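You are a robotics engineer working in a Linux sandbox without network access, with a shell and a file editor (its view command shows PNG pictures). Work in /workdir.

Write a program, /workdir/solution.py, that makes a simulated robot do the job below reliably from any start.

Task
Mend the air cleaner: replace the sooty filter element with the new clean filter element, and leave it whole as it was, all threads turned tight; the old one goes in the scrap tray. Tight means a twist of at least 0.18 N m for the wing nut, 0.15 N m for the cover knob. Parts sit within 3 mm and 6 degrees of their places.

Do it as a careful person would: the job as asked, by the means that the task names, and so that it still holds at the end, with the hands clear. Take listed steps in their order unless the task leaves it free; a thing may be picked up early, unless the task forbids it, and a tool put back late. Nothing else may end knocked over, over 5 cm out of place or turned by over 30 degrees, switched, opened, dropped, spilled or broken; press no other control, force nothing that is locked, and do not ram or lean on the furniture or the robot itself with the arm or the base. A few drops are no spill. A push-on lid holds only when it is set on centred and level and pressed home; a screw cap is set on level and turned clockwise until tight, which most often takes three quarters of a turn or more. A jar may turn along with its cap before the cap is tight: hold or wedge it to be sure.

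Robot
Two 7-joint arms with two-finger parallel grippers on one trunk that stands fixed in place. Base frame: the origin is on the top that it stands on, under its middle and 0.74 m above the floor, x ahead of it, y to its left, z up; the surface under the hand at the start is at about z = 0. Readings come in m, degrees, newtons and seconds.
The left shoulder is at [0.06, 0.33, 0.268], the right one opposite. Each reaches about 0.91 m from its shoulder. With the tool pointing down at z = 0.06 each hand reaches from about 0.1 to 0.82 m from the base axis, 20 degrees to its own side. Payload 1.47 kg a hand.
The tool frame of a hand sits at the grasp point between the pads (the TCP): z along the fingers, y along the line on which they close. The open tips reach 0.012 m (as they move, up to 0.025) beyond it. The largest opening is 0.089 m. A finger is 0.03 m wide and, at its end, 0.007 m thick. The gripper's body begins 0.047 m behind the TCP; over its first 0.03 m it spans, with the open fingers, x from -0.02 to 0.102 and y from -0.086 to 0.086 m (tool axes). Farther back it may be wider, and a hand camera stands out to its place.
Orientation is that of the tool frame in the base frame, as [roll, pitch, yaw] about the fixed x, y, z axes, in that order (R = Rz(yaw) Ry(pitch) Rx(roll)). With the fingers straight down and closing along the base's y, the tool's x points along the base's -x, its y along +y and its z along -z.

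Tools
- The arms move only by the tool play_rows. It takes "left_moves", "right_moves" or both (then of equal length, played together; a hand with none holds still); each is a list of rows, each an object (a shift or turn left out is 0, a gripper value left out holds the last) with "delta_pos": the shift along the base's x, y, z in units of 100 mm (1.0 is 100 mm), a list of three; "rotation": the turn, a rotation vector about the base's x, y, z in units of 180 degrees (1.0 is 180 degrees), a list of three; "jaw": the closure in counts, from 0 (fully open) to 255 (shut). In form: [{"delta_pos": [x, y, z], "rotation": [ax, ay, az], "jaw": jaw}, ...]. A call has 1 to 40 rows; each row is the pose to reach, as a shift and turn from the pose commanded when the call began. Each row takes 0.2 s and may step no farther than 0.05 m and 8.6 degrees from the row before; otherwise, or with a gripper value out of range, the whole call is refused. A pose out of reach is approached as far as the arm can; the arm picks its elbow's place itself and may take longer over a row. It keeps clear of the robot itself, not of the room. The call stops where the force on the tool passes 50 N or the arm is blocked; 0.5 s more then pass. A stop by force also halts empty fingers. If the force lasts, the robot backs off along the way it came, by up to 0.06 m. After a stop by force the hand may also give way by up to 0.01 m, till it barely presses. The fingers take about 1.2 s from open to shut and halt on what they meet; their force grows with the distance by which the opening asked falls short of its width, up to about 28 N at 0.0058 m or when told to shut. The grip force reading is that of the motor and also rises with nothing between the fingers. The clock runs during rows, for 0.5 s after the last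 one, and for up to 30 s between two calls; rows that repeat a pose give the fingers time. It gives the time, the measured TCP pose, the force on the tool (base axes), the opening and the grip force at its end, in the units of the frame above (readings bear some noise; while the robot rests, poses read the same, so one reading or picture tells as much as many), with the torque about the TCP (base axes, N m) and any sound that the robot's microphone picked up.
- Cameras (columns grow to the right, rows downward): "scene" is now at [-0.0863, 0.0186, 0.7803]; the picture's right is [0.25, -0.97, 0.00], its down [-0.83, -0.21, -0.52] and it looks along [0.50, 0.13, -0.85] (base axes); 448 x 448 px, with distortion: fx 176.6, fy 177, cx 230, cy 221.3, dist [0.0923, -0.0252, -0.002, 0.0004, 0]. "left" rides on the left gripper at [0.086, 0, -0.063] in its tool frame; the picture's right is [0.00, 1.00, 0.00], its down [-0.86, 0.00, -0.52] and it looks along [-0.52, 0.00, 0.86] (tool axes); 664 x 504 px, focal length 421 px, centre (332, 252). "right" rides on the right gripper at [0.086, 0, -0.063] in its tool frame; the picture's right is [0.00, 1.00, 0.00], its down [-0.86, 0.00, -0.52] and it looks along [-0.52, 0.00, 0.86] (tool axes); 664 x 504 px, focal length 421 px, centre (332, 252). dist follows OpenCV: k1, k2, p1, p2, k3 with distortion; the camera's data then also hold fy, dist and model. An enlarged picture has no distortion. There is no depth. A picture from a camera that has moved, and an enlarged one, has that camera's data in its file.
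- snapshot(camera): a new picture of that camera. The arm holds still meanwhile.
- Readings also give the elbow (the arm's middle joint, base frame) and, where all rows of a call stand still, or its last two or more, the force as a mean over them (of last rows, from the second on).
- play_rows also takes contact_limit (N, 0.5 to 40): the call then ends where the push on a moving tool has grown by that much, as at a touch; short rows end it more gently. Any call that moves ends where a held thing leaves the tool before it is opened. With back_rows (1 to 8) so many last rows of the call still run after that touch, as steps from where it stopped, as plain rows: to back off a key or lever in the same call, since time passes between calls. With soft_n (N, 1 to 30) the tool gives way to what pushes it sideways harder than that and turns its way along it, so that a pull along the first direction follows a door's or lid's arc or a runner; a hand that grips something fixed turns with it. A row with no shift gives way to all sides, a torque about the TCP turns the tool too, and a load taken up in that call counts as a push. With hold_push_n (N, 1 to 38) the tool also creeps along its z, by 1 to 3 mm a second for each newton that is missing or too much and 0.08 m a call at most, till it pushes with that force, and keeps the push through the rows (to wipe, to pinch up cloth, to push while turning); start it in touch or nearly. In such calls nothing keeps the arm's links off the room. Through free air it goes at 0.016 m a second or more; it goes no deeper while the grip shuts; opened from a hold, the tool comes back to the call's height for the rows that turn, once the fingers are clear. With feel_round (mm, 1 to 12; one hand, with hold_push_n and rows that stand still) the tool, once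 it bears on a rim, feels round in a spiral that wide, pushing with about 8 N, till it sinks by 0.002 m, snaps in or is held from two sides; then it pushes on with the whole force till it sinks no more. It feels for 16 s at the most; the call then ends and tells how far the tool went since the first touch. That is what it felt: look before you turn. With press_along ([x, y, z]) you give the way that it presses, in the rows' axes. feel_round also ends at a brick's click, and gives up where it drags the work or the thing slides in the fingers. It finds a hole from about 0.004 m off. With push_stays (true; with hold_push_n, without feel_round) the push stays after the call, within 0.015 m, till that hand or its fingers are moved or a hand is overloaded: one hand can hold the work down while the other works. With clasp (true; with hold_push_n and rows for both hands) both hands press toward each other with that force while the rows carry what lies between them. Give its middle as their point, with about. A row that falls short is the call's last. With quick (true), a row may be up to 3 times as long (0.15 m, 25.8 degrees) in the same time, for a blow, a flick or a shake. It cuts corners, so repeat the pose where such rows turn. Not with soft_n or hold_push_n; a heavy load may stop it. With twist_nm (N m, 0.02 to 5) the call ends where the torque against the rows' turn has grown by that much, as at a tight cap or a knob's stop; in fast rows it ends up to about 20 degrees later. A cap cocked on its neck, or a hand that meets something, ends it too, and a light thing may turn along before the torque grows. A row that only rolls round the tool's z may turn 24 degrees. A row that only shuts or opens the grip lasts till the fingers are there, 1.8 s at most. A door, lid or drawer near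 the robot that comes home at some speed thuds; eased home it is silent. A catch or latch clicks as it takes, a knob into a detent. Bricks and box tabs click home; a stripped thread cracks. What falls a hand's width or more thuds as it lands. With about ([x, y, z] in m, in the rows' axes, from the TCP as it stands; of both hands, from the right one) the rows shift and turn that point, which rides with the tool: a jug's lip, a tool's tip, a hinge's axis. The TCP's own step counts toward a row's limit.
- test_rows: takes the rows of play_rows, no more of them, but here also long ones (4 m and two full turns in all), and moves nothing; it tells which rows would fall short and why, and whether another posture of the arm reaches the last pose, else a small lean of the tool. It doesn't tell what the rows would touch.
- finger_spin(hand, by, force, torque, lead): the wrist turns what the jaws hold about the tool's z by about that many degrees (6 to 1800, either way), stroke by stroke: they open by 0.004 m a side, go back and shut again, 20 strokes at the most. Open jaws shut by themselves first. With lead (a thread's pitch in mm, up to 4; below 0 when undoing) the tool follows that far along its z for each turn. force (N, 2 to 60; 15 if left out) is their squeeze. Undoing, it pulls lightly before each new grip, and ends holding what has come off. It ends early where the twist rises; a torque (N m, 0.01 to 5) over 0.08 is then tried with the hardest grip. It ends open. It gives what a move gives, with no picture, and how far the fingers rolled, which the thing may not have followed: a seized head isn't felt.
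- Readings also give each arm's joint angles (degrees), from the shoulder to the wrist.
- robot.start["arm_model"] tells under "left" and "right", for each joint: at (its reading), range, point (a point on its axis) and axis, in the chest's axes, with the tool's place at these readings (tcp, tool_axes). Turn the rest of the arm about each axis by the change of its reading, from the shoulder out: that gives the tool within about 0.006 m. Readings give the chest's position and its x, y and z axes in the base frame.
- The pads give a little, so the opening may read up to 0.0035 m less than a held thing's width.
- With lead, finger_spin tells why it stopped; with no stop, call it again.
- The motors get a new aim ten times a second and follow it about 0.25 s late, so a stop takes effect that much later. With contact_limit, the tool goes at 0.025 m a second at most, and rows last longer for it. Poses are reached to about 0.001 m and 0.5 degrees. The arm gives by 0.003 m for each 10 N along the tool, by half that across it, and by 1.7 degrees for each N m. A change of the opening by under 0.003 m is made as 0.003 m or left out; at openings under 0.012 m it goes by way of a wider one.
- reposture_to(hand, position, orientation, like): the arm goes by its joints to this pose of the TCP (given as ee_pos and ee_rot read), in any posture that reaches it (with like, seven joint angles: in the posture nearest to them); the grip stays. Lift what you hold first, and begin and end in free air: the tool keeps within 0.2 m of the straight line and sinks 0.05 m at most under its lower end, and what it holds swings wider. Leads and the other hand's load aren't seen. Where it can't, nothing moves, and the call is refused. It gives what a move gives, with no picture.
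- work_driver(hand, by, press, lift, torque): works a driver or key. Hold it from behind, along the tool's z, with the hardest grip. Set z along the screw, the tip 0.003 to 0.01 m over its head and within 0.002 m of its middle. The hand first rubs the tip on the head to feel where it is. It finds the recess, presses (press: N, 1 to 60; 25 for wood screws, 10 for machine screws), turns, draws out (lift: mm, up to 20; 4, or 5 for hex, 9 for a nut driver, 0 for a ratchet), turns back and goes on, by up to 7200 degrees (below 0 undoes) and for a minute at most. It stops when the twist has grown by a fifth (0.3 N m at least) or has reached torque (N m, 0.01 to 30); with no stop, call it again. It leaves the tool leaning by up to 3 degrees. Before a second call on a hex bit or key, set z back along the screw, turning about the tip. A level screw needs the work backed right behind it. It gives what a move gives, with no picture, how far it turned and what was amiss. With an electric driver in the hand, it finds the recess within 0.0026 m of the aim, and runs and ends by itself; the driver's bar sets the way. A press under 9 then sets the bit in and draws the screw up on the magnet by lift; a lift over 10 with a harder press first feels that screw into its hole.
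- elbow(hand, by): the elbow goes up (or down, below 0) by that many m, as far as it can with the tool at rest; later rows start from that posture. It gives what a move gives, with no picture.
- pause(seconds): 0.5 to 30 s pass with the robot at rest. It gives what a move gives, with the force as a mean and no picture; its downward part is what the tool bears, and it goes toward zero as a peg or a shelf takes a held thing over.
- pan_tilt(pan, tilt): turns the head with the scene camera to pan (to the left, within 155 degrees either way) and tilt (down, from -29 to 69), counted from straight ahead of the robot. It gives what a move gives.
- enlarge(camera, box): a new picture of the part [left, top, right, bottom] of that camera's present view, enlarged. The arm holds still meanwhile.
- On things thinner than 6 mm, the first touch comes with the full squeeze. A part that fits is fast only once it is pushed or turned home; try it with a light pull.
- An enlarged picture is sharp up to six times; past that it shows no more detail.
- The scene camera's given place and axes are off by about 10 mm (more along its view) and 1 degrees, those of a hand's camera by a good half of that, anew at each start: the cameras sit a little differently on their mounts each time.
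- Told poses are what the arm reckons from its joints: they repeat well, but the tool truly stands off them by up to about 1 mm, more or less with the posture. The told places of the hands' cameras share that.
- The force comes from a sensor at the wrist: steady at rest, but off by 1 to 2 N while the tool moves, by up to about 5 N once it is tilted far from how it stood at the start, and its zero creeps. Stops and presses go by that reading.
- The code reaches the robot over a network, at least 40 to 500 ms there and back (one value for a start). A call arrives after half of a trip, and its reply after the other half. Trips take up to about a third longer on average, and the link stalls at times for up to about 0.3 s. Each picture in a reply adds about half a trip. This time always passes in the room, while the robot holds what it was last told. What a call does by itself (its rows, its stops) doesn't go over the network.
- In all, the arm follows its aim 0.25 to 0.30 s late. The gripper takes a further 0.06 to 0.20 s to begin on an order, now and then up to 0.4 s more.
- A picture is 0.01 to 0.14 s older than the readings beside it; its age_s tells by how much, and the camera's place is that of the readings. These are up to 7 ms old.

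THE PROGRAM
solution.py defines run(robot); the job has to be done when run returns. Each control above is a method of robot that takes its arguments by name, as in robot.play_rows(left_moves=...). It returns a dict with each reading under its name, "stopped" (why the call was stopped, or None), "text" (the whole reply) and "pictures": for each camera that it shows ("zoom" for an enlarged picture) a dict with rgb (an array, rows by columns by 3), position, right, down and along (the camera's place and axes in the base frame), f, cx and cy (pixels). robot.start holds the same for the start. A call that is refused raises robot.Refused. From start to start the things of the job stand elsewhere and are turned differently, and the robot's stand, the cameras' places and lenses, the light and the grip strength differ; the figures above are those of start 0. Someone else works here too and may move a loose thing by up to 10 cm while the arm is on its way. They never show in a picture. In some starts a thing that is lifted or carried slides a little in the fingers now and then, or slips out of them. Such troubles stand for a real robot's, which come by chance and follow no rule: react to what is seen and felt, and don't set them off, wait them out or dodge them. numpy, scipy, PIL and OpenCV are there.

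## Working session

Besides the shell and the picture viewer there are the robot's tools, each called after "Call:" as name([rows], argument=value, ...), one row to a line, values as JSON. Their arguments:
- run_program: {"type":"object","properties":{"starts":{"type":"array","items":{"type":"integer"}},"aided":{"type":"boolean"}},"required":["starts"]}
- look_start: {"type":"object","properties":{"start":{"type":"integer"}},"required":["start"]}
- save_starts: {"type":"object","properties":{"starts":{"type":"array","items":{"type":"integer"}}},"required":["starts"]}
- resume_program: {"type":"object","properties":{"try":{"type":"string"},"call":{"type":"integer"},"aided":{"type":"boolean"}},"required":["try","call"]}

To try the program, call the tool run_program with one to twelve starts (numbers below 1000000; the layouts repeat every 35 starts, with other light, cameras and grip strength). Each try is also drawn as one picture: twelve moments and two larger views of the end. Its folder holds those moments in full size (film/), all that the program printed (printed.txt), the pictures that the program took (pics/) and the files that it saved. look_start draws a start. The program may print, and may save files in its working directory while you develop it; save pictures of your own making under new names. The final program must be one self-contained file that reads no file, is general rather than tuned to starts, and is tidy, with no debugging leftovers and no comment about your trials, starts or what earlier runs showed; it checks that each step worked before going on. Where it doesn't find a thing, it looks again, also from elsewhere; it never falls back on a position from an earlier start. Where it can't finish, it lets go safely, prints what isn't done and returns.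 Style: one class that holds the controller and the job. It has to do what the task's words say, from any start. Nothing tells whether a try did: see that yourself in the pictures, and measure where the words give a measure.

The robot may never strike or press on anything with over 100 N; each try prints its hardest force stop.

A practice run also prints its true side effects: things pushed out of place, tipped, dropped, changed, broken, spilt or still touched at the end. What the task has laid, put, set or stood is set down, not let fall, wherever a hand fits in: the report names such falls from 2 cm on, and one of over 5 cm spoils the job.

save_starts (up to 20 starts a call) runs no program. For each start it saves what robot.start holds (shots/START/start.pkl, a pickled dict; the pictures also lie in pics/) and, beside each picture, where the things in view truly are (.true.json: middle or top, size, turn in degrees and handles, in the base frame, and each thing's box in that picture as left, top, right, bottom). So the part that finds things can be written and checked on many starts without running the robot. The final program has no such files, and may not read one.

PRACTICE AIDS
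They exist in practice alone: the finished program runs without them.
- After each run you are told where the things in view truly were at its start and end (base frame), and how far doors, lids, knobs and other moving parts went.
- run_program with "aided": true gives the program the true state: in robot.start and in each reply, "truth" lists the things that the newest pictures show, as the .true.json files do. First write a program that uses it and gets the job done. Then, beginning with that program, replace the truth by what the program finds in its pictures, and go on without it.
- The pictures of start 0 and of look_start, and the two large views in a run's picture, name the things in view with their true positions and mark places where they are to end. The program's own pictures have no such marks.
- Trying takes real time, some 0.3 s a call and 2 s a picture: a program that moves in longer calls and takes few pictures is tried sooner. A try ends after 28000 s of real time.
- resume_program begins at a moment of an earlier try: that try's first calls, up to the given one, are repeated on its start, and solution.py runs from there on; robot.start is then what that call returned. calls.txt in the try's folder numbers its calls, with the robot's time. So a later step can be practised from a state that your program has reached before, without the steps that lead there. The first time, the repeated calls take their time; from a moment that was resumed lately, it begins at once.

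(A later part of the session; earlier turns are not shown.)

```bash
cd /workdir; cat src/60_taking.py src/65_placing.py
```

```text
    # ------------------------------------------------------------------ taking parts

    def upright(self, pose, z=0.0):
        return self.frame(*pose[:2, 3], z, self.yaw_of(pose))

    def place_of(self, name):
        return self.things["cleaner"] @ self.stack[name] if name in self.stack else self.things[name]

    def grip(self, name, yaw=0.0, lean=0.0):
        """The grip on a standing part with this turn and lean of the hand. An upright one is best,
        and so is the one with which the part came off the cleaner."""
        part = PARTS[name]
        height = part["grip"] - PADS + 0.013 * abs(np.sin(np.radians(lean)))
        pads = self.frame(part.get("slack", 0) * lean / 60, 0, height, 0, lean, 180)
        change = abs(self.wrap(yaw - self.grasps.get(name, yaw)))
        return Grip(self.frame(yaw=yaw) @ pads @ self.frame(z=-PADS), part["span"], part["opening"],
                    abs(lean) / 12 + (0 if change < 1 else 4 if change > 179 else 30))

    def backed_off(self, station, distance):
        """The station that lies back from this one on the steepest way between the jaws."""
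        across = self.tool_frame(station)[:3, 1]
        way = UP[:3] - across * across[2]
        return station + np.append(distance * way / np.linalg.norm(way), np.zeros(3))

    def grasp_paths(self, name, pose, leans=UPRIGHT):
        """For each way to take a part, the stations that the hand has to pass, and its grip."""
        threaded = name in self.stack and "twist" in PARTS[name]
        if name in self.things and self.fallen(pose):
            grips = self.pinches(name, pose)
        else:
            pose = self.upright(pose, pose[2, 3])
            yaws = np.arange(0, 360, 15) - self.yaw_of(pose) if threaded else PARTS[name]["yaws"]
            grips = [self.grip(name, yaw, lean) for yaw, lean in itertools.product(yaws, leans)]
        if not grips:
            return np.zeros((0, 3, 6)), grips
        foot = self.lowest(name, pose)
        low = np.array([self.station_at(pose @ grip.pose) for grip in grips])
        high = low + UP * (CLEAR_Z - foot if foot > ALOFT else 0.08)
        near = np.array([self.backed_off(station, 0.045) for station in low])
        stops = (high, near, low, low + HALF_TURN, high + HALF_TURN)
        return np.stack(stops[:5 if threaded else 3], axis=1), grips

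    def in_the_way(self, name):
        """What the hand can't keep clear of when it takes a part."""
        return name, *self.surroundings(name, self.place_of(name))[1]

    def effort(self, hand, paths, opening, ignore):
        """How awkward the best of these paths is for an arm; infinite if it can follow none."""
        choices = self.best_postures(hand, paths, self.hand_balls(opening), ignore,
                                     other_posture=self.rests.get(self.other(hand)))
        return choices[0][2] if choices else np.inf

    def effort_to_take(self, hand, name, leans=UPRIGHT):
        paths, grips = self.grasp_paths(name, self.place_of(name), leans)
        if not grips:
            return np.inf
        return self.effort(hand, paths, max(grip.opening for grip in grips), self.in_the_way(name))

    def sight_cleaner(self, view):
        """Measure the cleaner anew, since the arm's reckoning varies a little with its posture."""
        pose, merit = self.measure([view], [("cleaner", np.eye(4))], self.things["cleaner"],
                                   (0.003, 0.003, 0.002, 0.6, 0, 0), self.mounted() + view["held"])
        if merit > 0.5:
            self.things["cleaner"] = self.upright(pose)

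    def sight_on_cleaner(self, view, name):
        """Measure the uppermost part on the cleaner; tell whether it shows about at its seat."""
        self.sight_cleaner(view)
        others = [(other, pose) for other, pose in self.mounted() if other != name]
        threaded = "twist" in PARTS[name]
        reach = ((0.0005, 0.0005, 0.005, PARTS[name]["period"] / 2, 0, 0) if threaded
                 else (0.004, 0.004, 0.005, 8, 3, 3))
        pose, merit = self.measure([view], [(name, np.eye(4))], self.place_of(name), reach, others,
                                   ("cleaner",))
        if merit > SURE:
            self.stack[name] = np.linalg.inv(self.things["cleaner"]) @ pose
        return merit > SURE

    def sight_on_table(self, view, name):
        """Measure a loose thing; tell whether it shows about where and as it is expected."""
        last = self.things[name]
        base = self.upright(last, last[2, 3])
        lie = np.linalg.inv(base) @ last
        turn = PARTS[name]["period"] / 2 if "twist" in PARTS[name] and not self.fallen(last) else 20
        around, ignore = self.surroundings(name, last)
        pose, merit = self.measure([view], [(name, lie)], base, (0.016, 0.016, 0.0015, turn, 0, 0),
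                                   around + view["held"], ignore)
        if merit > SURE:
            self.things[name] = self.upright(pose, last[2, 3]) @ lie
        return merit > SURE

    def line_up(self, hand, name, leans):
        """Bring the open hand over a part and look. Returns the path and the grip, or two None."""
        blind = []
        for _ in range(3):
            paths, grips = self.grasp_paths(name, self.place_of(name), leans)
            if not grips:
                break
            prices = np.array([grip.price for grip in grips], float)
            for yaw in blind:
                prices += 10 * (np.abs(self.wrap(paths[:, 0, 3] - yaw)) < 50)
            k = self.approach(hand, paths, max(grip.opening for grip in grips),
                              self.in_the_way(name), prices)
            if k is None:
                break
            self.set_jaws(hand, grips[k].opening)
            view, here = self.look(hand), self.station(hand)
            if name in self.stack and not self.sight_on_cleaner(view, name):
                blind.append(here[3])
            elif name in self.things and not self.sight_on_table(view, name):
                blind.append(here[3])
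                self.find(hand, name)
            else:
                for path, grip in zip(*self.grasp_paths(name, self.place_of(name), leans)):
                    if (np.abs(self.wrap(path[0, 3:] - here[3:])).sum() < 7.5
                            and np.linalg.norm(path[0, :2] - here[:2]) < 0.012):
                        return path, grip
        return None, None

    def take(self, hand, name, leans):
        """Grasp a part and lift it, off its thread if it has one; tell whether the hand has it."""
        path, grip = self.line_up(hand, name, leans)
        if path is None:
            return False
        part, on_cleaner = PARTS[name], name in self.stack
        self.spans[hand] = grip.span
        self.move(hand, path[0])
        self.move(hand, path[1] + UP * on_cleaner * max(0, 0.215 - path[1, 2]))
        self.move(hand, path[2], step=0.005, contact_limit=6)
        taken = np.linalg.norm(self.station(hand)[:3] - path[2, :3]) < 0.003
        if taken and on_cleaner and "twist" in part:
            taken, grip = self.unscrew(hand, name), self.grip(name)
        elif taken:
            self.set_jaws(hand, grip.span - 0.005 if "soft" in part else 0.0)
            taken = self.feels(hand)
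        if not taken:
            self.let_go(hand, grip.opening, path[0, 2])
            return False
        if on_cleaner and "twist" not in part:
            self.grasps.setdefault(name, self.yaw_of(grip.pose))
        self.loads[hand] = name, np.linalg.inv(grip.pose)
        (self.stack if on_cleaner else self.things).pop(name)
        self.move_to_height(hand, path[0, 2], step=0.01)
        self.check_load()
        return True

    def feels(self, hand):
        """Whether the jaws press on something of the right breadth; in doubt, they feel twice."""
        for _ in range(2):
            if (-0.008 < self.width(hand) - self.spans[hand] < 0.005
                    and self.state[hand + "_grip_force"] > 0.6):
                return True
            self.call("pause", seconds=0.5)
        return False

    def holder(self):
        return next((hand for hand in SIDE if self.loads[hand]), None)

    def check_load(self):
        if self.holder() and not self.feels(self.holder()):
            raise self.Slipped

    def askew(self, hand):
        """Whether the load sits otherwise in the jaws than it does in a plain upright grip."""
        name, held = self.loads[hand]
        grip = np.linalg.inv(held)
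        return (np.linalg.norm(grip[:3, 3] - (0, 0, PARTS[name]["grip"])) > 0.006
                or self.tilt_of(grip @ FLIP) > 8)

    def sight_load(self, hand, view):
        """Measure how the load sits in the jaws, which may squeeze it flatter."""
        name, held = self.loads[hand]
        squeeze = np.diag([1, self.width(hand) / self.spans[hand] if "soft" in PARTS[name] else 1, 1, 1])
        best = SURE
        for play in sorted({3, PARTS[name].get("play", 3)}):
            pose, merit = self.measure([view], [(name, squeeze @ FLIP @ held)], view["tool"] @ FLIP,
                                       (0.008, 0.0015, 0.012, play, 12, 0))
            if merit > best:
                best, view["held"] = merit, [(name, pose @ FLIP @ held)]
                self.loads[hand] = name, np.linalg.inv(view["tool"]) @ pose @ FLIP @ held
            if merit > 0.75:
                break

    def carry(self, hand, paths, ignore=(), prices=0.0):
        """Take the load to the start of one of the paths and see how it sits in the jaws there.
        Returns the path's number and the view, or two None."""
        k = self.approach(hand, paths, ignore=ignore, prices=prices)
        self.check_load()
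        if k is None:
            return None, None
        view = self.look(hand)
        self.sight_load(hand, view)
        return k, view

    # ------------------------------------------------------------------ setting parts down

    def station_for(self, hand, pose):
        """The station at which the load has this pose."""
        return self.station_at(pose @ np.linalg.inv(self.loads[hand][1]))

    def lower(self, hand, z, guarded):
        """Sink till the load touches, which is expected at height z. Returns how much higher it
        did; the last stretch is gone with a light touch."""
        sinking = self.station(hand)[2] < z + guarded or self.move_to_height(hand, z + guarded)
        if sinking and self.move_to_height(hand, z + 0.006, step=0.004, contact_limit=4):
            self.move_to_height(hand, z - 0.005, step=0.002, contact_limit=3)
        self.check_load()
        return self.station(hand)[2] - z

    def let_go(self, hand, opening, height):
        """Open the jaws and rise to a height, with the hand upright again if it leant but little."""
        self.loads[hand] = None
        self.set_jaws(hand, opening)
        clear = self.backed_off(self.station(hand), RETREAT)
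        self.move(hand, clear, step=0.012)
        tilted = self.tilt_of(self.frame(*clear)) > 10
        self.move(hand, [*clear[:2], max(height, clear[2]), clear[3], *clear[4:] * tilted])

    def set_down(self, hand, pose):
        """Rest the load on the table or in the tray, at a pose under the hand, and let go of it."""
        name, goal, hover = self.loads[hand][0], self.station_for(hand, pose), self.station(hand)[2]
        self.move(hand, [*goal[:2], hover, *goal[3:]])
        if self.lower(hand, goal[2], 0.035) > 0.016:
            self.move_to_height(hand, hover)
            self.shun(pose)
            return False
        opening = self.spans[hand] + 0.016 if self.askew(hand) else PARTS[name]["opening"]
        self.let_go(hand, opening, goal[2] + 0.08)
        self.things[name] = pose
        return True

    def drop_paths(self, grip, poses):
        """The paths on which a hand looks at these places, sets a part down there and leaves."""
        low = np.array([self.station_at(pose @ grip) for pose in poses])
        return np.stack([low + 0.21 * UP, low, [self.backed_off(each, RETREAT) for each in low]], axis=1)

    def resting_pose(self, hand):
        name, held = self.loads[hand]
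        return self.rightest(name, np.linalg.inv(held), self.spans[hand])

    def set_aside(self, hand, heir=None):
        """Set the load down on bare table, where the heir, if there is one, can take it upright.
        What can't be held upright is left leaning so that it tips onto its foot."""
        name, held = self.loads[hand]
        spots, lie = self.spots({hand, heir or hand}, name), self.resting_pose(hand)
        for first in range(0, len(spots), 6):
            offers = [(self.frame(*spot, yaw), price)
                      for spot, price in spots[first:first + 6] for yaw in range(0, 360, 45)]
            if heir:
                offers = self.within_reach(heir, name, offers)
            if not offers:
                continue
            poses, prices = zip(*offers)
            k, view = self.carry(hand, self.drop_paths(lie @ np.linalg.inv(held), poses), prices=prices)
            if view:
                self.note_table(view)
                if self.at(self.leeway(name), poses[k][:3, 3]) < 0.004:
                    return False
                if not self.set_down(hand, poses[k] @ self.resting_pose(hand)):
                    return False
                if self.fallen(self.things[name]) or not self.sight_on_table(self.look(hand), name):
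                    self.find(hand, name)
                return True
        return False

    def within_reach(self, hand, name, offers):
        """Those of the offered poses at which a hand could take a part, priced by its effort."""
        paths = [self.grasp_paths(name, pose)[0] for pose, _ in offers]
        choices = self.best_postures(hand, np.concatenate(paths),
                                     self.hand_balls(PARTS[name]["opening"]), height=SAFE_Z,
                                     other_posture=self.rests.get(self.other(hand)))
        efforts = {k // len(paths[0]): cost for k, _, cost in reversed(choices)}
        return [(offers[k][0], offers[k][1] + cost) for k, cost in efforts.items()]

    def tray_poses(self):
        return [self.things["tray"] @ self.frame(x, y, TRAY_FLOOR + 0.0008 * abs(tilt), yaw + flip, tilt)
                for x, y, yaw, tilt in IN_TRAY for flip in (0, 180)]

    def scrap(self, hand):
        """Stand the load in the scrap tray, and check that it is in there."""
        (name, held), before = self.loads[hand], self.things["tray"]
        if self.askew(hand):
            self.set_aside(hand, hand)
            return False
        prices = np.repeat(np.abs(IN_TRAY) @ (60, 60, 0.05, 0.3), 2)
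        k, view = self.carry(hand, self.drop_paths(np.linalg.inv(held), self.tray_poses()),
                             ("tray",), prices)
        if view is None:
            return False
        if not self.sight_on_table(view, "tray"):
            self.find(hand, "tray")
            return False
        if (abs(self.wrap(self.yaw_of(self.things["tray"]) - self.yaw_of(before))) > 25
                or not self.set_down(hand, self.tray_poses()[k])):
            return False
        self.things[name] = self.upright(self.things[name], TRAY_FLOOR)
        view = self.look(hand)
        for each in ("tray", name):
            if not self.sight_on_table(view, each):
                self.find(hand, each)
        cloud = self.apply(np.linalg.inv(self.things["tray"]) @ self.place_of(name), self.shape(name)[2])
        return bool(np.all(np.abs(cloud[:, :2]) < np.array(PARTS["tray"]["size"][:2]) / 2 + 0.004))
```

```bash
cd /workdir; cat src/70_fitting.py src/80_job.py src/90_run.py
```

```text
    # ------------------------------------------------------------------ fitting parts

    def seat_of(self, name, yaw):
        """Where a part belongs on the cleaner; the sleeve has to follow the element."""
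        below = self.stack.get("new element", np.eye(4)) if name == "sleeve" else np.eye(4)
        return self.things["cleaner"] @ self.upright(below, PARTS[name]["seat"]) @ self.frame(yaw=yaw)

    def seated(self, name):
        """Whether a part on the cleaner was last seen at its seat."""
        x, y, z, yaw, pitch, roll = self.numbers_of(self.stack[name])
        turn = 0.0 if "twist" in PARTS[name] else self.wrap(yaw, 180)
        return (np.linalg.norm([x, y, z - PARTS[name]["seat"]]) < 0.0027
                and np.linalg.norm([turn, pitch, roll]) < 4.5)

    def fit(self, hand):
        """Put the load on the cleaner, screw it tight if it has a thread, and check how it sits."""
        name = self.loads[hand][0]
        part, threaded = PARTS[name], "twist" in PARTS[name]
        if self.askew(hand):
            self.set_aside(hand, hand)
            return False
        yaws = range(0, 360, 15) if threaded else (0, 180)
        low = np.array([self.station_for(hand, self.seat_of(name, yaw)) for yaw in yaws])
        high = low + UP * (CLEAR_Z - part["seat"])
        stops = (high, low, low - HALF_TURN, high - HALF_TURN) if threaded else (high, low)
        prices = (0, 8) if name in self.grasps else 0
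        k, view = self.carry(hand, np.stack(stops, axis=1), ("cleaner",), prices)
        if view is None or self.askew(hand):
            return False
        self.sight_cleaner(view)
        seat = self.seat_of(name, yaws[k])
        if threaded:
            seat = seat @ self.frame(yaw=low[k, 3] - self.station_for(hand, seat)[3])
        goal = self.station_for(hand, seat)
        self.move(hand, [*goal[:2], high[k, 2], *goal[3:]])
        short = self.lower(hand, goal[2] + 0.0045 * threaded, 0.183 - part["seat"])
        if short > 0.003 or threaded and not self.screw_on(hand, name, seat):
            self.move_to_height(hand, high[k, 2], step=0.01)
            return False
        self.let_go(hand, part["opening"], CLEAR_Z + 0.02)
        self.stack[name] = np.linalg.inv(self.things["cleaner"]) @ seat
        return self.sight_on_cleaner(self.look(hand), name) and self.seated(name)

    # ------------------------------------------------------------------ threads

    def roll(self, hand, turn, lead=0.0, **options):
        """Turn the hand about the upright through its grasp point, following a thread."""
        here = self.plumb(*self.station(hand)[:4])
        goal = here + self.plumb(0, 0, lead * turn / 360, turn)
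        return self.play(hand, self.line(here, goal, turn=23), **options)

    def regrip(self, hand, name, start, turn):
        """Let go of a threaded part, roll back by about this turn to start, and shut the jaws."""
        here = self.station(hand)
        centred = self.plumb(*start[:3], here[3])
        back = self.plumb(*start[:3], here[3] + turn + self.wrap(start[3] - here[3] - turn))
        self.play(hand, [PARTS[name]["opening"], *self.line(here, centred),
                         *self.line(centred, back, turn=23), 0.0])

    def on_thread(self, hand):
        """Whether what the jaws hold resists a light pull."""
        force, height, z = self.force(hand)[2], self.tool(hand)[2, 3], self.station(hand)[2]
        self.move_to_height(hand, z + 0.003)
        resists = self.force(hand)[2] < force - 2.5 and self.tool(hand)[2, 3] < height + 0.0007
        resists = resists or not self.move_to_height(hand, z + 0.008, step=0.002, contact_limit=4)
        if resists:
            self.move_to_height(hand, z)
        return resists

    def unscrew(self, hand, name):
        """Undo a thread by half turns, till a light pull lifts the part."""
        start = self.station(hand)
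        ahead = (self.yaw_of(self.place_of(name)) - start[3]) % PARTS[name]["period"]
        self.roll(hand, ahead)
        self.set_jaws(hand, 0.0)
        for count in range(25):
            self.roll(hand, 180 if count else 180 - ahead, LEAD)
            if not self.feels(hand):
                return False
            if not self.on_thread(hand):
                return True
            start[2] += LEAD / 2 * (count < 13)
            self.regrip(hand, name, start, -180)
        return False

    def twist(self, hand):
        return self.state[hand + "_ft_torque"][2]

    def start_thread(self, hand, seat):
        """Turn the load half round about its own axis; tell whether its thread has taken."""
        circle = np.array([self.station_for(hand, seat @ self.frame(yaw=-yaw))
                           for yaw in np.arange(0, 181, 7.5)])
        circle[:, 2] = self.station(hand)[2] - 0.0007
        for _ in range(2):
            self.play(hand, circle)
            if self.on_thread(hand):
                return True
            self.play(hand, circle[::-1] + 0.002 * UP)
        return False

    def screw_on(self, hand, name, seat):
        """Run the load down its thread by half turns and tighten it by small ones. The twist is
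        read right after each of those, since the pads creep, and judged by the last three."""
        start = self.plumb(*seat[:2, 3], seat[2, 3] + PARTS[name]["grip"] + 0.001, self.station(hand)[3])
        if not self.start_thread(hand, seat):
            return False
        idle = []
        for _ in range(24):
            self.regrip(hand, name, start, 180)
            idle.append(self.twist(hand))
            if self.roll(hand, -180, LEAD, twist_nm=0.12):
                continue
            twists = [0.0, 0.0]
            while (left := 90 + self.wrap(self.station(hand)[3] - start[3] + 90)) > 2:
                if not self.roll(hand, -min(left, 4)):
                    return False
                twists.append(self.twist(hand) - np.median(idle))
                if np.mean(twists[-3:]) > PARTS[name]["twist"]:
                    return True
        return False

    # ------------------------------------------------------------------ the job

    def effort_to_scrap(self, hand):
        paths = self.drop_paths(self.grip("old element").pose, self.tray_poses())
        return self.effort(hand, paths, ELEMENT["opening"], ("tray",))

    def choose_hand(self):
        """The arm that has the easier work at the cleaner and can do the most without help."""
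        costs = {}
        for hand in SIDE:
            costs[hand] = sum(min(self.effort_to_take(hand, name), 200) for name in ("nut", "sleeve"))
            costs[hand] += min(self.effort_to_take(hand, "new element"), DETOUR)
            costs[hand] += min(self.effort_to_scrap(hand), DETOUR)
            costs[hand] += 2 * max(0, 10 - len(self.spots([hand], "cover")))
        return min(costs, key=costs.get)

    def choose_taker(self, name, hand, setbacks):
        """Which hand is to take a part that this one needs, and how it may lean; None if no hand
        can get at it."""
        efforts = {}
        for way in itertools.product((hand, self.other(hand)),
                                     [UPRIGHT] if name in self.stack else [UPRIGHT, LEANS]):
            taker, leans = way
            extra = DETOUR + (taker not in self.mounts) + 2 * (leans == LEANS) if efforts else 0
            extra += 0.7 * DETOUR * setbacks[way]
            if extra < min(efforts.values(), default=np.inf):
                efforts[way] = self.effort_to_take(taker, name, leans) + extra
        return min(efforts, key=efforts.get) if min(efforts.values()) < np.inf else None

    def pick_up(self, name, hand, way, setbacks):
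        """Take a part in the chosen way. If there is none, look at it closely, and then drag it."""
        if way:
            self.take_turn(way[0])
            if self.take(way[0], name, way[1]):
                return
            self.shun(self.place_of(name))
        elif name in self.things:
            if setbacks[None] and self.lowest(name, self.things[name]) < ALOFT:
                self.drag(name)
            else:
                self.take_turn(hand)
                self.find(hand, name)
        setbacks[way] += 1
        if setbacks.total() > 8:
            raise RuntimeError(f"the {name} could not be taken")

    def transfer(self, name, hand, deliver=None):
        """Have a hand take a part and deliver it, or just see to it that it could. The other hand
        passes on what is out of its reach, and takes over if it keeps failing."""
        setbacks, failures = Counter(), 0
        for _ in range(24):
            try:
                if not self.holder():
                    way = self.choose_taker(name, hand, setbacks)
                    if way == (hand, UPRIGHT) and not deliver and not self.fallen(self.place_of(name)):
                        return
                    self.pick_up(name, hand, way, setbacks)
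                if deliver and self.loads[hand] and deliver(hand):
                    return
                if self.holder():
                    failures += 1
                    hand = hand if failures % 4 else self.other(hand)
                    if not (deliver and self.loads[hand]) or failures % 4 == 2:
                        self.set_aside(self.holder(), hand)
                        setbacks.clear()
            except self.Slipped:
                self.find_slipped(self.holder())
        raise RuntimeError(f"the {name} could not be moved to its place")

    def mend(self):
        self.survey()
        for hand in SIDE:
            self.rest(hand)
        hand = self.choose_hand()
        for name in reversed(AS_FOUND[1:]):
            self.transfer(name, hand, self.set_aside)
        self.transfer("new element", hand)
        efforts = {arm: self.effort_to_scrap(arm) + DETOUR * (arm != hand) for arm in SIDE}
        self.transfer("old element", min(efforts, key=efforts.get), self.scrap)
        self.undone.remove("old element")
        for name in AS_LEFT:
            self.transfer(name, hand, self.fit)
            self.undone.remove(name)
        for hand in SIDE:
            self.rest(hand)

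    def give_up(self, reason):
        """Say what isn't done, set down whatever is held and take the hands away."""
        print(f"Not finished: {reason}. Not put in place: {', '.join(self.undone) or 'nothing'}.")
        for hand in SIDE:
            with contextlib.suppress(self.robot.Refused, self.Slipped, RuntimeError):
                if self.loads[hand]:
                    self.set_aside(hand)
            with contextlib.suppress(self.robot.Refused, self.Slipped):
                if self.loads[hand]:
                    height = self.station(hand)[2]
                    self.move_to_height(hand, 0.02, step=0.005, contact_limit=4)
                    self.let_go(hand, self.spans[hand] + 0.016, height)
                self.rest(hand)


def run(robot):
    job = AirCleanerJob(robot)
    try:
        job.mend()
    except (RuntimeError, robot.Refused) as trouble:
        job.give_up(trouble)
```

```bash
cd /workdir; cat src/50_fallen.py
```

```text
    # ------------------------------------------------------------------ lost and fallen parts

    def fallen(self, pose):
        return self.tilt_of(pose) > TOPPLED

    def lowest(self, name, pose):
        return self.apply(pose, self.shape(name)[2])[:, 2].min()

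    def find_slipped(self, hand):
        name, held = self.loads[hand]
        self.aim[hand] = self.tool(hand)
        self.things[name] = self.upright(self.aim[hand] @ held)
        self.let_go(hand, self.spans[hand] + 0.016, self.station(hand)[2] + 0.04)
        self.find(hand, name)

    def find(self, hand, name):
        """Look for a thing that isn't where it was: first round about, then all over the table.
        It is likelier to lie near its last place, and where the table was bare."""
        last = self.things.pop(name)
        x, y = last[:2, 3]
        views, area = [], (x - 0.3, y - 0.3, x + 0.3, y + 0.3)
        odds = 0.7 + 0.3 * self.ramp(self.leeway(name) + PARTS[name]["size"][0] / 2, 0, 0.015)
        odds *= 1 - 0.25 * self.ramp(self.distances(last), 0.1, 0.5)
        over_cleaner = name != "tray" and np.linalg.norm(self.things["cleaner"][:2, 3] - (x, y)) < 0.12
        for stage in range(2 + len(OUTLOOKS) * (not self.holder())):
            if stage < 2:
                views += self.look_from_above(hand, last, 0.26 + 0.12 * stage, views)
            else:
                views += self.outlooks(OUTLOOKS[stage - 2])
                area = WORK_AREA
            for enough in (0.9, 0.4) if stage else (0.9,):
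                pose, score = self.search(name, views, area, odds=odds)
                if score > enough * PARTS[name]["score"]:
                    if name == "tray":
                        self.things[name] = pose
                    if name == "tray" or self.inspect(hand, name, pose):
                        return
                    odds *= self.distances(pose) > 0.04
            if over_cleaner and not stage and self.inspect(hand, name, self.seat_of(name, 0)):
                return
        raise RuntimeError(f"the {name} is not to be found")

    def inspect(self, hand, name, place):
        """Look closely at a place from two sides and note how a part lies there; tell whether it
        is there at all."""
        height = max(0.09 + 0.7 * PARTS[name]["size"][0], 0.25 * (place[2, 3] > ALOFT))
        for looker in (hand, self.other(hand)):
            self.take_turn(looker)
            if views := self.look_from_above(looker, place, height, []):
                break
        else:
            return False
        views += self.look_from_above(looker, place, height, views)
        pose, merit = self.make_out(name, views, place)
        if merit < SURE:
            return False
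        seated = np.linalg.inv(self.things["cleaner"]) @ pose
        if not self.fallen(pose) and np.linalg.norm(seated[:2, 3]) < 0.006:
            self.stack[name] = seated
        else:
            self.things[name] = pose if self.fallen(pose) else self.upright(pose, pose[2, 3])
        return True

    def guesses(self, name, views, place):
        """Poses in which a part may lie near a place, each with the frame in which it is to be
        fitted, the reach of that fit, and how likely it is."""
        part = PARTS[name]
        turn, height = 120 if "twist" in part else 12, part["size"][2]
        for pose, likely in ((place, 1.4), (place @ self.frame(z=height, roll=180), 1.2)):
            yield pose, pose, (0.011, 0.011, 0.005, min(turn, part["period"] / 2), 0, 0), likely
        for roll in (0, 180, *part["lies"]):
            for pose in self.outline_fits(name, views, place, roll)[:2]:
                base = self.frame(*self.apply(pose, (0, 0, height / 2)), self.yaw_of(pose))
                yield pose, base, (0.005, 0.005, 0.003, turn, 0, 6), 1.2
        for pose in self.outline_fits(name, views, place):
            yield pose, pose, (0.003, 0.003, 0.003, min(turn, 30), 8, 8), 1.0

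    def weigh(self, name, views, place, guess, base, reach, likely):
        """Fit a guess. Returns its weight, which is greatest if it explains many edges without
        sinking into the table, its merit and its pose."""
        (around, ignore), lie = self.surroundings(name, guess), np.linalg.inv(base) @ guess
        base, merit = self.measure(views, [(name, lie)], base, reach, around, ignore)
        pose = base @ lie
        near = np.linalg.norm(pose[:2, 3] - place[:2, 3]) < 0.04 + PARTS[name]["size"][0] / 2
        if not near or not self.coloured_like(name, views, pose):
            return 0.0, 0.0, place
        edges = sum(len(self.shown_edges(view, self.free_range(view, ignore), [(name, lie)],
                                         base, around)[0]) for view in views)
        return likely * edges * merit ** 3 * self.ramp(self.lowest(name, pose), -0.009, -0.002), merit, pose

    def make_out(self, name, views, place):
        """The pose of a part that may lie anyhow near a place, and its merit."""
        fits = [self.weigh(name, views, place, *guess) for guess in self.guesses(name, views, place)]
        for _ in range(2):
            pose = max(fits, key=lambda fit: fit[0])[2]
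            fits.append(self.weigh(name, views, place, pose, pose, (0.003, 0.003, 0.003, 5, 12, 12), 1.0))
        _, merit, pose = max(fits, key=lambda fit: fit[0])
        return self.frame(z=max(0, -self.lowest(name, pose))) @ pose, merit

    def patches(self, view, name):
        """How far each pixel is from the colours of a part, and the slope of that distance."""
        if name not in view:
            colours = {ring[0] for ring in PARTS[name]["colours"]} - {"around"}
            own = (sum(view["colours"][colour] for colour in colours) > 0.5).astype(np.uint8)
            own = cv2.morphologyEx(own, cv2.MORPH_CLOSE, np.ones((9, 9), np.uint8))
            gaps = cv2.distanceTransform(1 - own, cv2.DIST_L2, 5)
            view[name] = np.dstack([gaps, *np.gradient(gaps)[::-1]])
        return view[name]

    def coloured_like(self, name, views, pose):
        """Whether the views show a part's colours at this pose. Only the new element is yellow."""
        cloud, (around, ignore) = self.apply(pose, self.shape(name)[2]), self.surroundings(name, pose)
        samples = []
        for view in views:
            pixels = self.project(view, cloud[None])
            seen = self.in_sight(view, self.free_range(view, ignore), cloud[None], pixels)
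            seen &= ~self.hidden(cloud, self.eye(view)[:3, 3], around)
            maps = np.dstack([self.patches(view, name)[..., 0] < 3, view["colours"]["yellow"],
                              view["colours"][PARTS[name]["colours"][0][0]]]).astype(np.float32)
            samples.extend(cv2.remap(maps, pixels, None, cv2.INTER_LINEAR)[seen])
        if len(samples) < 0.35 * len(views) * len(cloud):
            return False
        own, yellow, main = np.mean(samples, axis=0)
        clean = yellow > 0.13 and PARTS[name] is ELEMENT
        return own > 0.8 and main > 0.25 and clean == (name == "new element")

    def surroundings(self, name, pose):
        """For a thing on top of the cleaner, the exact shapes to use there, and whose boxes not to."""
        return (self.mounted(), ("cleaner",)) if self.lowest(name, pose) > ALOFT else ([], ())

    def outline_fits(self, name, views, place, roll=None):
        """A few unlike poses in which a part fits inside the patches of its colours. Each comes
        of a random pose near the place, pushed into the patches and out of the table. With a
        roll, the part rests on the table that way and can only slide."""
        cloud, size, count = self.shape(name)[2], PARTS[name]["size"][0], 240 if roll is None else 50
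        middle = cloud.mean(axis=0)
        points = cloud[self.random.choice(len(cloud), 150)] - middle
        turns = Rotation.from_quat(self.random.normal(size=(count, 4)))
        centres = self.apply(place, middle + self.random.normal(size=(count, 3)) * (size / 6 + 0.005))
        free, depths = np.ones(6), [self.free_range(view) for view in views]
        if roll is not None:
            turns = Rotation.from_euler("ZX", self.random.uniform((0, roll), (360, roll), (count, 2)), True)
            centres[:, 2] = place[2, 3] - (turns.as_matrix()[:, 2] @ (cloud - middle).T).min(axis=1)
            free = np.array([1, 1, 0, 0, 0, 1])
        for _ in range(30):
            arms = points @ turns.as_matrix().transpose(0, 2, 1)
            world = arms + centres[:, None]
            sunk = world[..., 2] < 0
            misses, ways, inside = [-world[..., 2] * sunk], [sunk[..., None] * [0, 0, -1]], 0
            for view, depth in zip(views, depths):
                eye, pixels = self.eye(view), self.project(view, world)
                seen = self.in_sight(view, depth, world, pixels)
                found = cv2.remap(self.patches(view, name), pixels, None, cv2.INTER_LINEAR) * seen[..., None]
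                local = (world - eye[:3, 3]) @ eye[:3, :3]
                forward = -np.sum(found[..., 1:] * local[..., :2], axis=-1) / local[..., 2]
                misses.append(found[..., 0] * local[..., 2] / view["focal"][0])
                ways.append(np.dstack([found[..., 1:], forward]) @ eye[:3, :3].T)
                inside += seen.mean(axis=1) / len(views)
            misses = np.hstack(misses)
            rows = np.hstack([np.dstack([way, np.cross(arms, way) * 3 / size]) for way in ways]) * free
            gram = rows.transpose(0, 2, 1) @ rows + 0.7 * np.eye(6)
            steps = -1.3 * np.linalg.solve(gram, rows.transpose(0, 2, 1) @ misses[..., None])[..., 0]
            centres += steps[:, :3]
            turns = Rotation.from_rotvec(steps[:, 3:] * 3 / size) * turns
        scores = 0.2 * inside - np.minimum(misses / (0.03 * size), 1).sum(axis=1) / len(points)
        axes, poses = turns.as_matrix(), []
        while len(poses) < 5 and np.isfinite(scores.max()):
            best = scores.argmax()
            poses.append(self.frame(*centres[best], *turns[best].as_euler("ZYX", degrees=True))
                         @ self.frame(*-middle))
            scores[axes[:, :, 2] @ axes[best, :, 2] > 0.9] = -np.inf
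        return poses

    def drag(self, name):
        """Press lightly on a part that can't be gripped where it lies, and slide it into the open."""
        pose = self.things.pop(name)
        leeway, cloud = self.leeway(name), self.apply(pose, self.shape(name)[2])
        self.things[name], top = pose, cloud.mean(axis=0)
        apart = np.linalg.norm(cloud[:, :2] - top[:2], axis=1)
        top[2] = cloud[apart < apart.min() + 0.012, 2].max()
        pulls = [0.08 * self.frame(yaw=yaw)[:3, 0] for yaw in range(0, 360, 20)]
        pull = max(pulls, key=lambda pull: self.at(leeway - 0.05 * self.brink,
                                                   [top + pull / 2, top + pull]).sum())
        tips = [self.station_at(self.tool_frame((*top, yaw, lean)) @ self.frame(z=-self.tip_reach(0)))
                for yaw, lean in itertools.product(range(0, 360, 30), (0, -20, 20, -40))]
        shifts = np.array([0, 0, 1, 1])[:, None] * np.append(pull, np.zeros(3))
        paths = np.array(tips)[:, None] + shifts + np.array([0.05, 0.01, 0.01, 0.05])[:, None] * UP
        hand = min(SIDE, key=lambda hand: self.effort(hand, paths, 0.0, (name,)))
        self.take_turn(hand)
        self.set_jaws(hand, 0.0)
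        k = self.approach(hand, paths, ignore=(name,), prices=np.abs(paths[:, 0, 4]) / 12)
        if k is None:
            raise RuntimeError(f"the {name} lies where no hand can get at it")
        self.move_to_height(hand, max(tips[k][2] - 0.01, 0.028), step=0.003, contact_limit=3)
        here = self.station(hand)
        self.play(hand, self.line(here, here + shifts[-1], 0.008), hold_push_n=4, press_along=[0, 0, -1])
        self.move_to_height(hand, here[2] + 0.05)
        self.set_jaws(hand, PARTS[name]["opening"])
        self.things[name] = self.frame(*pull) @ pose
        self.find(hand, name)

    def headroom(self, name, grip, span, downs, steepest=STEEPEST):
        """For each direction in a part's frame that might point down, how far the hand, shut or
        opened a little, stays over the part's lowest point."""
        balls = np.vstack([self.hand_balls(width) for width in (span, span + 0.016)])
        radii = balls[:, 3] + 0.015 * (balls[:, 2] < -0.05)
        room = ((downs @ self.shape(name)[2].T).max(axis=1)
                - (downs @ self.apply(grip, balls[:, :3]).T + radii).max(axis=1))
        return np.where(downs @ grip[:3, 2] > np.cos(np.radians(steepest)), room, -1)

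    def rightest(self, name, grip, span):
        """The most upright pose in which a hand with this grip can rest a part on the table."""
        tilts, headings = np.radians(np.mgrid[0:181:6, 0:360:15]).reshape(2, -1)
        axes = np.stack([np.cos(headings), np.sin(headings), 0 * headings], axis=1)
        turns = Rotation.from_rotvec(axes * tilts[:, None]).as_matrix()
        room = self.headroom(name, grip, span, -turns[:, 2])
        pose = np.eye(4)
        pose[:3, :3] = turns[np.argmin(tilts - room + 1e3 * np.maximum(0, -0.003 - room))]
        cloud = self.apply(pose, self.shape(name)[2])
        return self.frame(*-cloud[:, :2].mean(axis=0), -cloud[:, 2].min()) @ pose

    def pinches(self, name, pose):
        """The grips with which a fallen part can be taken, priced by how well they right it."""
        cloud, down, grips = self.shape(name)[2], -pose[2, :3], []
        steepest = STEEPEST / 2 if self.lowest(name, pose) > ALOFT else STEEPEST
        for (yaw, roll), lean in itertools.product(JAW_LINES, range(0, 360, 15)):
            facing = self.frame(*cloud.mean(axis=0), yaw, 0, roll) @ self.frame(pitch=lean)
            if facing[:3, 2] @ down < np.cos(np.radians(steepest)):
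                continue
            for place, span, price in self.pinch_places(self.apply(np.linalg.inv(facing), cloud)):
                ways = [facing @ self.frame(*place, side) for side in (0, 180)]
                ways = [way for way in ways if self.headroom(name, way, span, down[None])[0] > 0.0015]
                grips += [Grip(way, span, span + 0.016,
                               price + self.tilt_of(self.rightest(name, way, span)) / 5
                               + self.tilt_of(pose @ way @ FLIP) / 30) for way in ways]
                if ways:
                    break
        grips.sort(key=lambda grip: grip.price)
        return grips[:48]

    @staticmethod
    def pinch_places(cloud):
        """Where jaws that close along y and point along z get a firm hold of a cloud of points:
        the grasp point, the span and a price, best first."""
        squares = np.round(cloud[:, ::2] / 0.002).astype(int) + 50
        faces = np.full((2, 100, 100), -1, np.float32)
        for face, side in zip(faces, (1, -1)):
            np.maximum.at(face, tuple(squares.T), side * cloud[:, 1])

        def most(values, across, behind, ahead):
            window = np.ones((2 * across + 1, behind + ahead + 1), np.uint8)
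            return cv2.dilate(values, window, anchor=(behind, across))

        high, low = (most(face, 9, 30, 5) for face in faces)
        firm = most(most(faces[0], 1, 1, 1) + most(faces[1], 1, 1, 1), 4, 8, 0)
        x, z = (np.mgrid[0:100, 0:100] - 50) * 0.002
        prices = 1500 * np.maximum(0, high + low - firm - 0.001) + 100 * np.hypot(x, z)
        fits = (high + low < OPEN - 0.016) & (high + low > 0.002) & (z - PADS - 0.04 < cloud[:, 2].min())
        order = [k for k in np.argsort(prices, axis=None)[:400] if fits.flat[k] and prices.flat[k] < 12]
        return [((x.flat[k], (high - low).flat[k] / 2, z.flat[k] - PADS), float((high + low).flat[k]),
                 prices.flat[k]) for k in order]
```

```bash
cd /workdir; cat src/40_survey.py; cat dev/d_log.py dev/d_full.py dev/show.py
```

```text
    # ------------------------------------------------------------------ survey

    def mirrored(self, hand, stations):
        return np.array([self.plumb(x, SIDE[hand] * y, z, SIDE[hand] * yaw) for x, y, z, yaw in stations])

    def resting(self, hand):
        return hand in self.rests and np.abs(self.posture(hand) - self.rests[hand]).max() < 0.02

    def rest(self, hand):
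        """Park an arm at its own side."""
        if not self.resting(hand) and self.swing_to(hand, self.mirrored(hand, RESTS), RESTING):
            self.rests[hand] = self.posture(hand)

    def glance_back(self, hand):
        """Turn the wrist alone till the camera looks at the table between the arms."""
        station, posture = self.station(hand), self.posture(hand)
        yaw = np.degrees(np.arctan2(station[1] / 2, station[0] - 0.1))
        posture[6] = self.wrap(posture[6] - np.radians(yaw - station[3]), 2 * np.pi)
        self.reposture(hand, self.plumb(*station[:3], yaw), posture)
        return self.look(hand)

    def outlooks(self, stations):
        """Look at the table from these stations with each hand in turn."""
        views = []
        for hand in SIDE:
            self.rest(self.other(hand))
            for station in self.mirrored(hand, stations):
                if self.swing_to(hand, [station]):
                    views.append(self.look(hand))
        return views

    def take_stock(self, views, names):
        """Search the views anew for these things; tell whether all of them were found."""
        self.things.clear()
        for name in names:
            facing = self.things.get("cleaner") if name == "leaflet" else None
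            pose, score = self.search(name, views, facing=facing)
            if score > PARTS[name]["score"]:
                self.things[name] = pose
        return len(self.things) == len(names)

    def survey(self):
        """Find what stands on the table. The arms swing only once the tall things are known."""
        views = [self.view_of(hand, self.robot.start["pictures"][hand]) for hand in SIDE]
        views += [self.glance_back(hand) for hand in SIDE]
        self.take_stock(views, ("cleaner", "leaflet"))
        for hand in sorted(SIDE, key=lambda hand: -SIDE[hand] * self.station(hand)[1]):
            self.rest(hand)
            views.append(self.look(hand))
        for stations in OUTLOOKS:
            views += self.outlooks(stations)
            if self.take_stock(views, ("cleaner", "leaflet", "tray", "new element")):
                break
        for name in ("cleaner", "tray", "new element"):
            if name not in self.things:
                raise RuntimeError(f"the {name} was not found")
        self.bare = self.bare_table(views)
        self.outline_table()

    def look_from_above(self, hand, pose, height, earlier, aside=0.0):
        """A clear view of a place, if the hand can get one, from another side than the earlier ones."""
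        options, prices, room = [], [], self.room()
        for yaw, back, rise in itertools.product(range(0, 360, 30), (0.03, 0.12), (0, 0.08)):
            x, y, _ = pose[:3, 3] + self.apply(self.frame(yaw=yaw), (back, aside, 0))
            apart = [abs(self.wrap(yaw - self.yaw_of(view["tool"]))) for view in earlier]
            options.append([self.plumb(x, y, height + rise, yaw)])
            sight = np.linspace(self.apply(self.tool_frame(options[-1][0]), self.lenses[hand]), pose[:3, 3], 20)
            screened = np.min([self.box_distance(sight[:17], box) for box in room], axis=0) < 0.012
            prices.append(30 * (back + rise) + 0.15 * (120 - min([120, *apart])) + 3 * screened.sum())
        return [] if self.approach(hand, options, prices=prices) is None else [self.look(hand)]

    # ------------------------------------------------------------------ calibration

    def mounted(self):
        """The parts on the cleaner with their poses."""
        return [(name, self.things["cleaner"] @ pose) for name, pose in self.stack.items()]

    def calibrate(self, hand):
        """Learn how a camera truly sits on its hand, from views of the cleaner from three sides."""
        self.set_jaws(hand, OPEN)
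        views = []
        for height, aside in ((0.32, 0.07), (0.32, -0.07), (0.24, 0.0)):
            views += self.look_from_above(hand, self.things["cleaner"], height, views, aside)
        group = [("cleaner", np.eye(4))]
        group += [(name, pose) for name, pose in self.stack.items() if name == "cover"]
        for reach in ((0.025, 0.025, 0.014, 16, 1.5, 1.5), (0.003, 0.003, 0.003, 1, 0.6, 0.6)):
            sightings = []
            for view in views:
                pose, merit = self.measure([view], group, self.things["cleaner"], reach,
                                           self.mounted())
                if merit > 0.4:
                    points, normals = self.shown_edges(view, self.free_range(view, ("cleaner",)),
                                                       group, pose, self.mounted())
                    sightings.append((view, points, normals,
                                      self.project(view, self.apply(pose, points))))
            if len(sightings) < 2:
                raise RuntimeError(f"the {hand} camera gets no clear views of the cleaner")
            self.fit_mount(hand, sightings)

    def fit_mount(self, hand, sightings):
        """The camera's mount and the cleaner's pose that explain all sightings best."""
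        cleaner = self.things["cleaner"]
        spread = np.array([0.008, 0.008, 0.008, 0.7, 0.7, 0.7, 0.03, 0.03, 20])

        def unpack(numbers):
            x, y, yaw = numbers[6:] * spread[6:]
            return self.frame(*numbers[:6] * spread[:6]), cleaner @ self.frame(x, y, 0, yaw)

        def errors(numbers):
            mount, pose = unpack(numbers)
            misses = [(self.project(view, self.apply(pose, points), view["told"] @ mount) - pixels)
                      * normals for view, points, normals, pixels in sightings]
            return np.append(np.concatenate(misses).sum(axis=1) / 2, numbers)

        numbers = least_squares(errors, np.ones(9) / 2, diff_step=0.02).x
        self.mounts[hand], self.things["cleaner"] = unpack(numbers)

    def take_turn(self, hand):
        """Give one arm the room, and have its camera calibrated."""
        self.rest(self.other(hand))
        if self.resting(hand):
            self.swing_to(hand, self.mirrored(hand, STANDBY))
        if hand not in self.mounts:
            self.calibrate(hand)

    # ------------------------------------------------------------------ room on the table

    @staticmethod
    def grid():
        return [np.arange(WORK_AREA[k], WORK_AREA[k + 2], CELL) for k in (0, 1)]

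    def cells(self):
        return np.stack([*np.meshgrid(*self.grid()), np.zeros_like(self.bare)], axis=-1)

    def bare_table(self, views):
        """How surely the views show bare wood in each cell; 0.4 where they show nothing."""
        return self.layer(views, [self.free_range(view) for view in views], "wood", *self.grid(), 0)

    def outline_table(self):
        """Take the table's top to be the hull of the bare wood that joins the cleaner or the tray.
        A part is easily lost near its edge and behind the leaflet, where the next bench begins."""
        bare = cv2.erode((self.bare > 0.6).astype(np.uint8), np.ones((3, 3), np.uint8))
        labels = cv2.connectedComponents(bare)[1]
        near = (self.distances(self.things["cleaner"]) < 0.17) | (self.distances(self.things["tray"]) < 0.12)
        own = np.isin(labels, labels[near]) * bare
        if not own.any():
            raise RuntimeError("no bare table was found round the cleaner")
        hull = cv2.convexHull(cv2.findNonZero(own))
        top = cv2.fillConvexPoly(own, hull, 1)
        self.brink = self.ramp(CELL * cv2.distanceTransform(top, cv2.DIST_L2, 5), 0.15, 0) ** 2
        if "leaflet" in self.things:
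            leaflet, cells = self.things["leaflet"], self.cells()
            behind = self.box_distance(cells, (leaflet @ self.frame(y=0.1), (0.21, 0.13, 1), 0))
            self.brink = np.maximum(self.brink, 0.6 * self.ramp(behind, 0.06, 0))
            yaw = self.yaw_of(leaflet) + self.wrap(cv2.minAreaRect(hull)[2] - self.yaw_of(leaflet), 90)
            table = self.frame(*self.things["cleaner"][:3, 3], yaw)
            edge = self.apply(np.linalg.inv(table), cells[top > 0])[:, 1].max()
            self.things["next bench"] = table @ self.frame(y=edge + 0.16)

    @staticmethod
    def at(table_map, points):
        """What a map of the table holds under some points."""
        squares = np.round((np.asarray(points)[..., :2] - WORK_AREA[:2]) / CELL).astype(int)
        columns, rows = np.moveaxis(np.clip(squares, 0, np.subtract(table_map.shape[::-1], 1)), -1, 0)
        return table_map[rows, columns]

    def note_table(self, view):
        self.bare = np.clip(self.bare + 1.2 * (self.bare_table([view]) - 0.4), 0, 1)

    def distances(self, pose):
        return np.linalg.norm(self.cells()[..., :2] - pose[:2, 3], axis=-1)

    def shun(self, pose):
        """Set nothing down at this place any more."""
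        self.bare[self.distances(pose) < 0.04] = 0

    def leeway(self, name):
        """For each cell, how much room would be left round a part that is set down there."""
        cells = self.cells()
        bare = cv2.medianBlur(self.bare.astype(np.float32), 3) > 0.6
        room = CELL * (cv2.distanceTransform(bare.astype(np.uint8), cv2.DIST_L2, 5) - 0.5)
        for other, pose in self.things.items():
            length, breadth, _ = PARTS[other]["size"]
            spare = 0.035 if other == "new element" else 0.01
            room = np.minimum(room, self.box_distance(cells, (pose, (length / 2, breadth / 2, 1), spare)))
        return room - PARTS[name]["size"][0] / 2

    def spots(self, hands, name):
        """Free places for a part within easy reach of these hands, with their prices, best first."""
        cells, leeway = self.cells(), self.leeway(name)
        prices = 12 * self.distances(self.things["cleaner"]) + 5 * self.brink
        prices += 150 * np.maximum(0, 0.045 - leeway)
        prices[leeway < 0.012] = np.inf
        for hand in hands:
            reach = np.linalg.norm(cells[..., :2] - self.arms[hand]["points"][1, :2], axis=-1)
            prices += 60 * np.maximum(0, np.abs(reach - 0.42) - 0.15)
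            prices[np.abs(reach - 0.42) > 0.23] = np.inf
        spots = []
        while len(spots) < 24 and np.isfinite(prices.min()):
            best = np.unravel_index(prices.argmin(), prices.shape)
            spots.append((cells[best], prices[best]))
            prices[np.linalg.norm(cells - cells[best], axis=-1) < 0.055] = np.inf
        return spots

import sys,pickle,time
np.set_printoptions(precision=4,suppress=True,linewidth=200)
TRUE={'cleaner':'filter cover','leaflet':'air cleaner leaflet','tray':'scrap tray','new element':'clean filter element','old element':'sooty filter element','sleeve':'foam sleeve','plate':'filter plate','nut':'wing nut','cover':'filter cover','knob':'cover knob'}
T0=time.time()
class Dev(AirCleanerJob):
    ncall=0; truth={}; fresh={}; nview=0
    def say(self,*a): print('[%d %.0f %.0f]'%(self.ncall,self.state['time'],time.time()-T0),*a)
    def call(self,control,**a):
        t=time.time()
        try: rep=super().call(control,**a)
        except self.robot.Refused as e:
            self.say('   REFUSED',control,e); raise
        except self.Slipped:
            self.ncall+=1; self.say('SLIPPED in',control); raise
        self.ncall+=1
        if rep.get('truth'):
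            self.fresh={t['name']:t for t in rep['truth'] if 'centre' in t}; self.truth.update(self.fresh)
        if control=='snapshot':
            p=dict(rep['pictures'][a['camera']]); p['rgb']=cv2.imencode('.jpg',p['rgb'],[cv2.IMWRITE_JPEG_QUALITY,98,cv2.IMWRITE_JPEG_SAMPLING_FACTOR,cv2.IMWRITE_JPEG_SAMPLING_FACTOR_444])[1].tobytes()
            self.nview+=1
            with open('log.pkl','ab') as f: pickle.dump(dict(n=self.ncall,hand=a['camera'],pic=p,state={k:v for k,v in self.state.items() if k not in('pictures','arm_model')},truth=rep.get('truth'),mem=self.memory()),f)
            self.say('   look',self.nview-1,a['camera'],self.station(a['camera']))
        elif control=='test_rows': self.say('   test',rep['text'][:200])
        elif control!='pause':
            h=a.get('hand') or ('left' if 'left_moves' in a else 'right')
            extra=[l for l in rep['text'].split('\n') if not l.startswith(('left_','right_','time','chest','head')) and 'joints allow' not in l and l.strip()]
            self.say('  ',control[:4],h[0],len(a.get(h+'_moves',())),{k:v for k,v in a.items() if k not in('hand','left_moves','right_moves','position','orientation','like')} or '',np.array([*self.state[h+'_ee_pos'],self.state[h+'_ee_rot'][2]]),'w',self.width(h),self.state[h+'_grip_force'],'F',self.force(h),'Tz',self.state[h+'_ft_torque'][2],'q',np.round(self.state[h+'_joint angles']).astype(int),(' | '.join(extra))[:260])
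        return rep
    def memory(self): return {k:getattr(self,k) for k in('lenses','mounts','wood','bare','brink','things','stack','loads','spans','grasps','rests','aim','hand') if hasattr(self,k)}
    def off(self,name,pose):
        t=self.fresh.get(TRUE[name]) or self.truth.get(TRUE[name])
        if not t: return ''
        c=self.apply(pose,(0,0,t['size'][2]/2))
        return 'err %s %s%s'%(np.round([*(c[:2]-t['centre'][:2])*1000,(pose[2,3]-t['foot_top_z'][0])*1000*(name!='cleaner'),self.wrap(self.yaw_of(pose)-t['yaw'],PARTS[name]['period'])],1),'tilt %s'%t['tilt'] if t['tilt'] else '','' if TRUE[name] in self.fresh else '(old)')
    def search(self,name,views,*a,**k):
        t=time.time(); pose,sc=super().search(name,views,*a,**k); self.say('search',name,len(views),self.numbers_of(pose)[:4],'%.2f'%sc,self.off(name,pose),'%.1fs'%(time.time()-t)); return pose,sc
    def measure(self,views,group,pose,reach,*a,**k):
        t=time.time(); p,m=super().measure(views,group,pose,reach,*a,**k); d=self.numbers_of(np.linalg.inv(pose)@p)
        self.say('measure',group[0][0],'shift',np.round([*d[:3]*1000,*d[3:]],1),'merit %.2f'%m,self.off(group[0][0],p@group[0][1]),'%.1fs'%(time.time()-t)); return p,m
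    def approach(self,hand,options,*a,**k):
        t=time.time(); r=super().approach(hand,options,*a,**k); self.say('approach',hand,len(options),'->',r,'%.1fs'%(time.time()-t)); return r
    def tr(self,name):
        t=self.fresh.get(TRUE[name]); return t and 'TRUE %s yaw %s tilt %s'%(t['centre'],t['yaw'],t['tilt'])
    def make_out(self,name,views,place):
        p,m=super().make_out(name,views,place); self.say('MADE OUT',name,self.apply(p,(0,0,PARTS[name]['size'][2]/2)),'yaw %.0f tilt %.0f merit %.2f'%(self.yaw_of(p),self.tilt_of(p),m),self.tr(name)); return p,m
    def line_up(self,hand,name,leans):
        p,g=super().line_up(hand,name,leans)
        self.say('LINE UP',hand,name,None if p is None else (p[2].round(3),'span %.4f price %.1f after %.0f'%(g.span,g.price,self.tilt_of(self.rightest(name,g.pose,g.span))))); return p,g
    def take(self,hand,name,leans):
        r=super().take(hand,name,leans); self.say('TAKE',hand,name,r); return r
    def set_down(self,hand,pose):
        self.say('SET DOWN',self.loads[hand][0],'tilt %.0f'%self.tilt_of(pose),self.station_for(hand,pose).round(3)); r=super().set_down(hand,pose); self.say('SET DOWN ->',r); return r
    def fit(self,hand):
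        n=self.loads[hand][0]; r=super().fit(hand); self.say('FIT',n,r); return r
    def scrap(self,hand):
        r=super().scrap(hand); self.say('SCRAP',r); return r
    def drag(self,name):
        self.say('DRAG',name); super().drag(name)
    def find(self,hand,name):
        self.say('FIND',name); super().find(hand,name); self.say('FOUND',name,'stack' if name in self.stack else '',self.numbers_of(self.place_of(name)).round(3))
def run(robot):
    sys.stdout=open('out.txt','w',buffering=1)
    j=Dev(robot)
    try: j.mend(); print('DONE')
    except RuntimeError as e: print('GAVE UP',e); j.give_up(e)
    except Exception:
        import traceback; traceback.print_exc(file=sys.stdout)
#!/usr/bin/env python3
"""show.py RUN FROM TO [q] [pattern]"""
import sys,re,glob
run=glob.glob('/workdir/runs/%s*/out.txt'%sys.argv[1]) if '_' not in sys.argv[1] else ['/workdir/runs/%s/out.txt'%sys.argv[1].replace('_','_start')]
a,b=int(sys.argv[2]),int(sys.argv[3]); opts=sys.argv[4:]; pat=[o for o in opts if o!='q']
for l in open(run[0]):
    m=re.match(r'\[(\d+) ',l)
    if m and not a<=int(m[1])<=b: continue
    if 'q' not in opts: l=re.sub(r' q \[[^]]*\]','',l)
    if pat and m and not re.search(pat[0],l): continue
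    l=re.sub(r' +',' ',l).replace('[ ','[').replace(' ]',']').replace("contact_limit","cl").replace("(right hand)","").replace("(left hand)","").replace('approached as far as the arm can','').replace('the force on the tool changed by as much as was asked','TOUCH').replace('the torque grew by the amount asked','TWIST')
    l=re.sub(r'; the commanded pose is now the measured one[^|]*','',l)
    print(l.rstrip()[:250])
```

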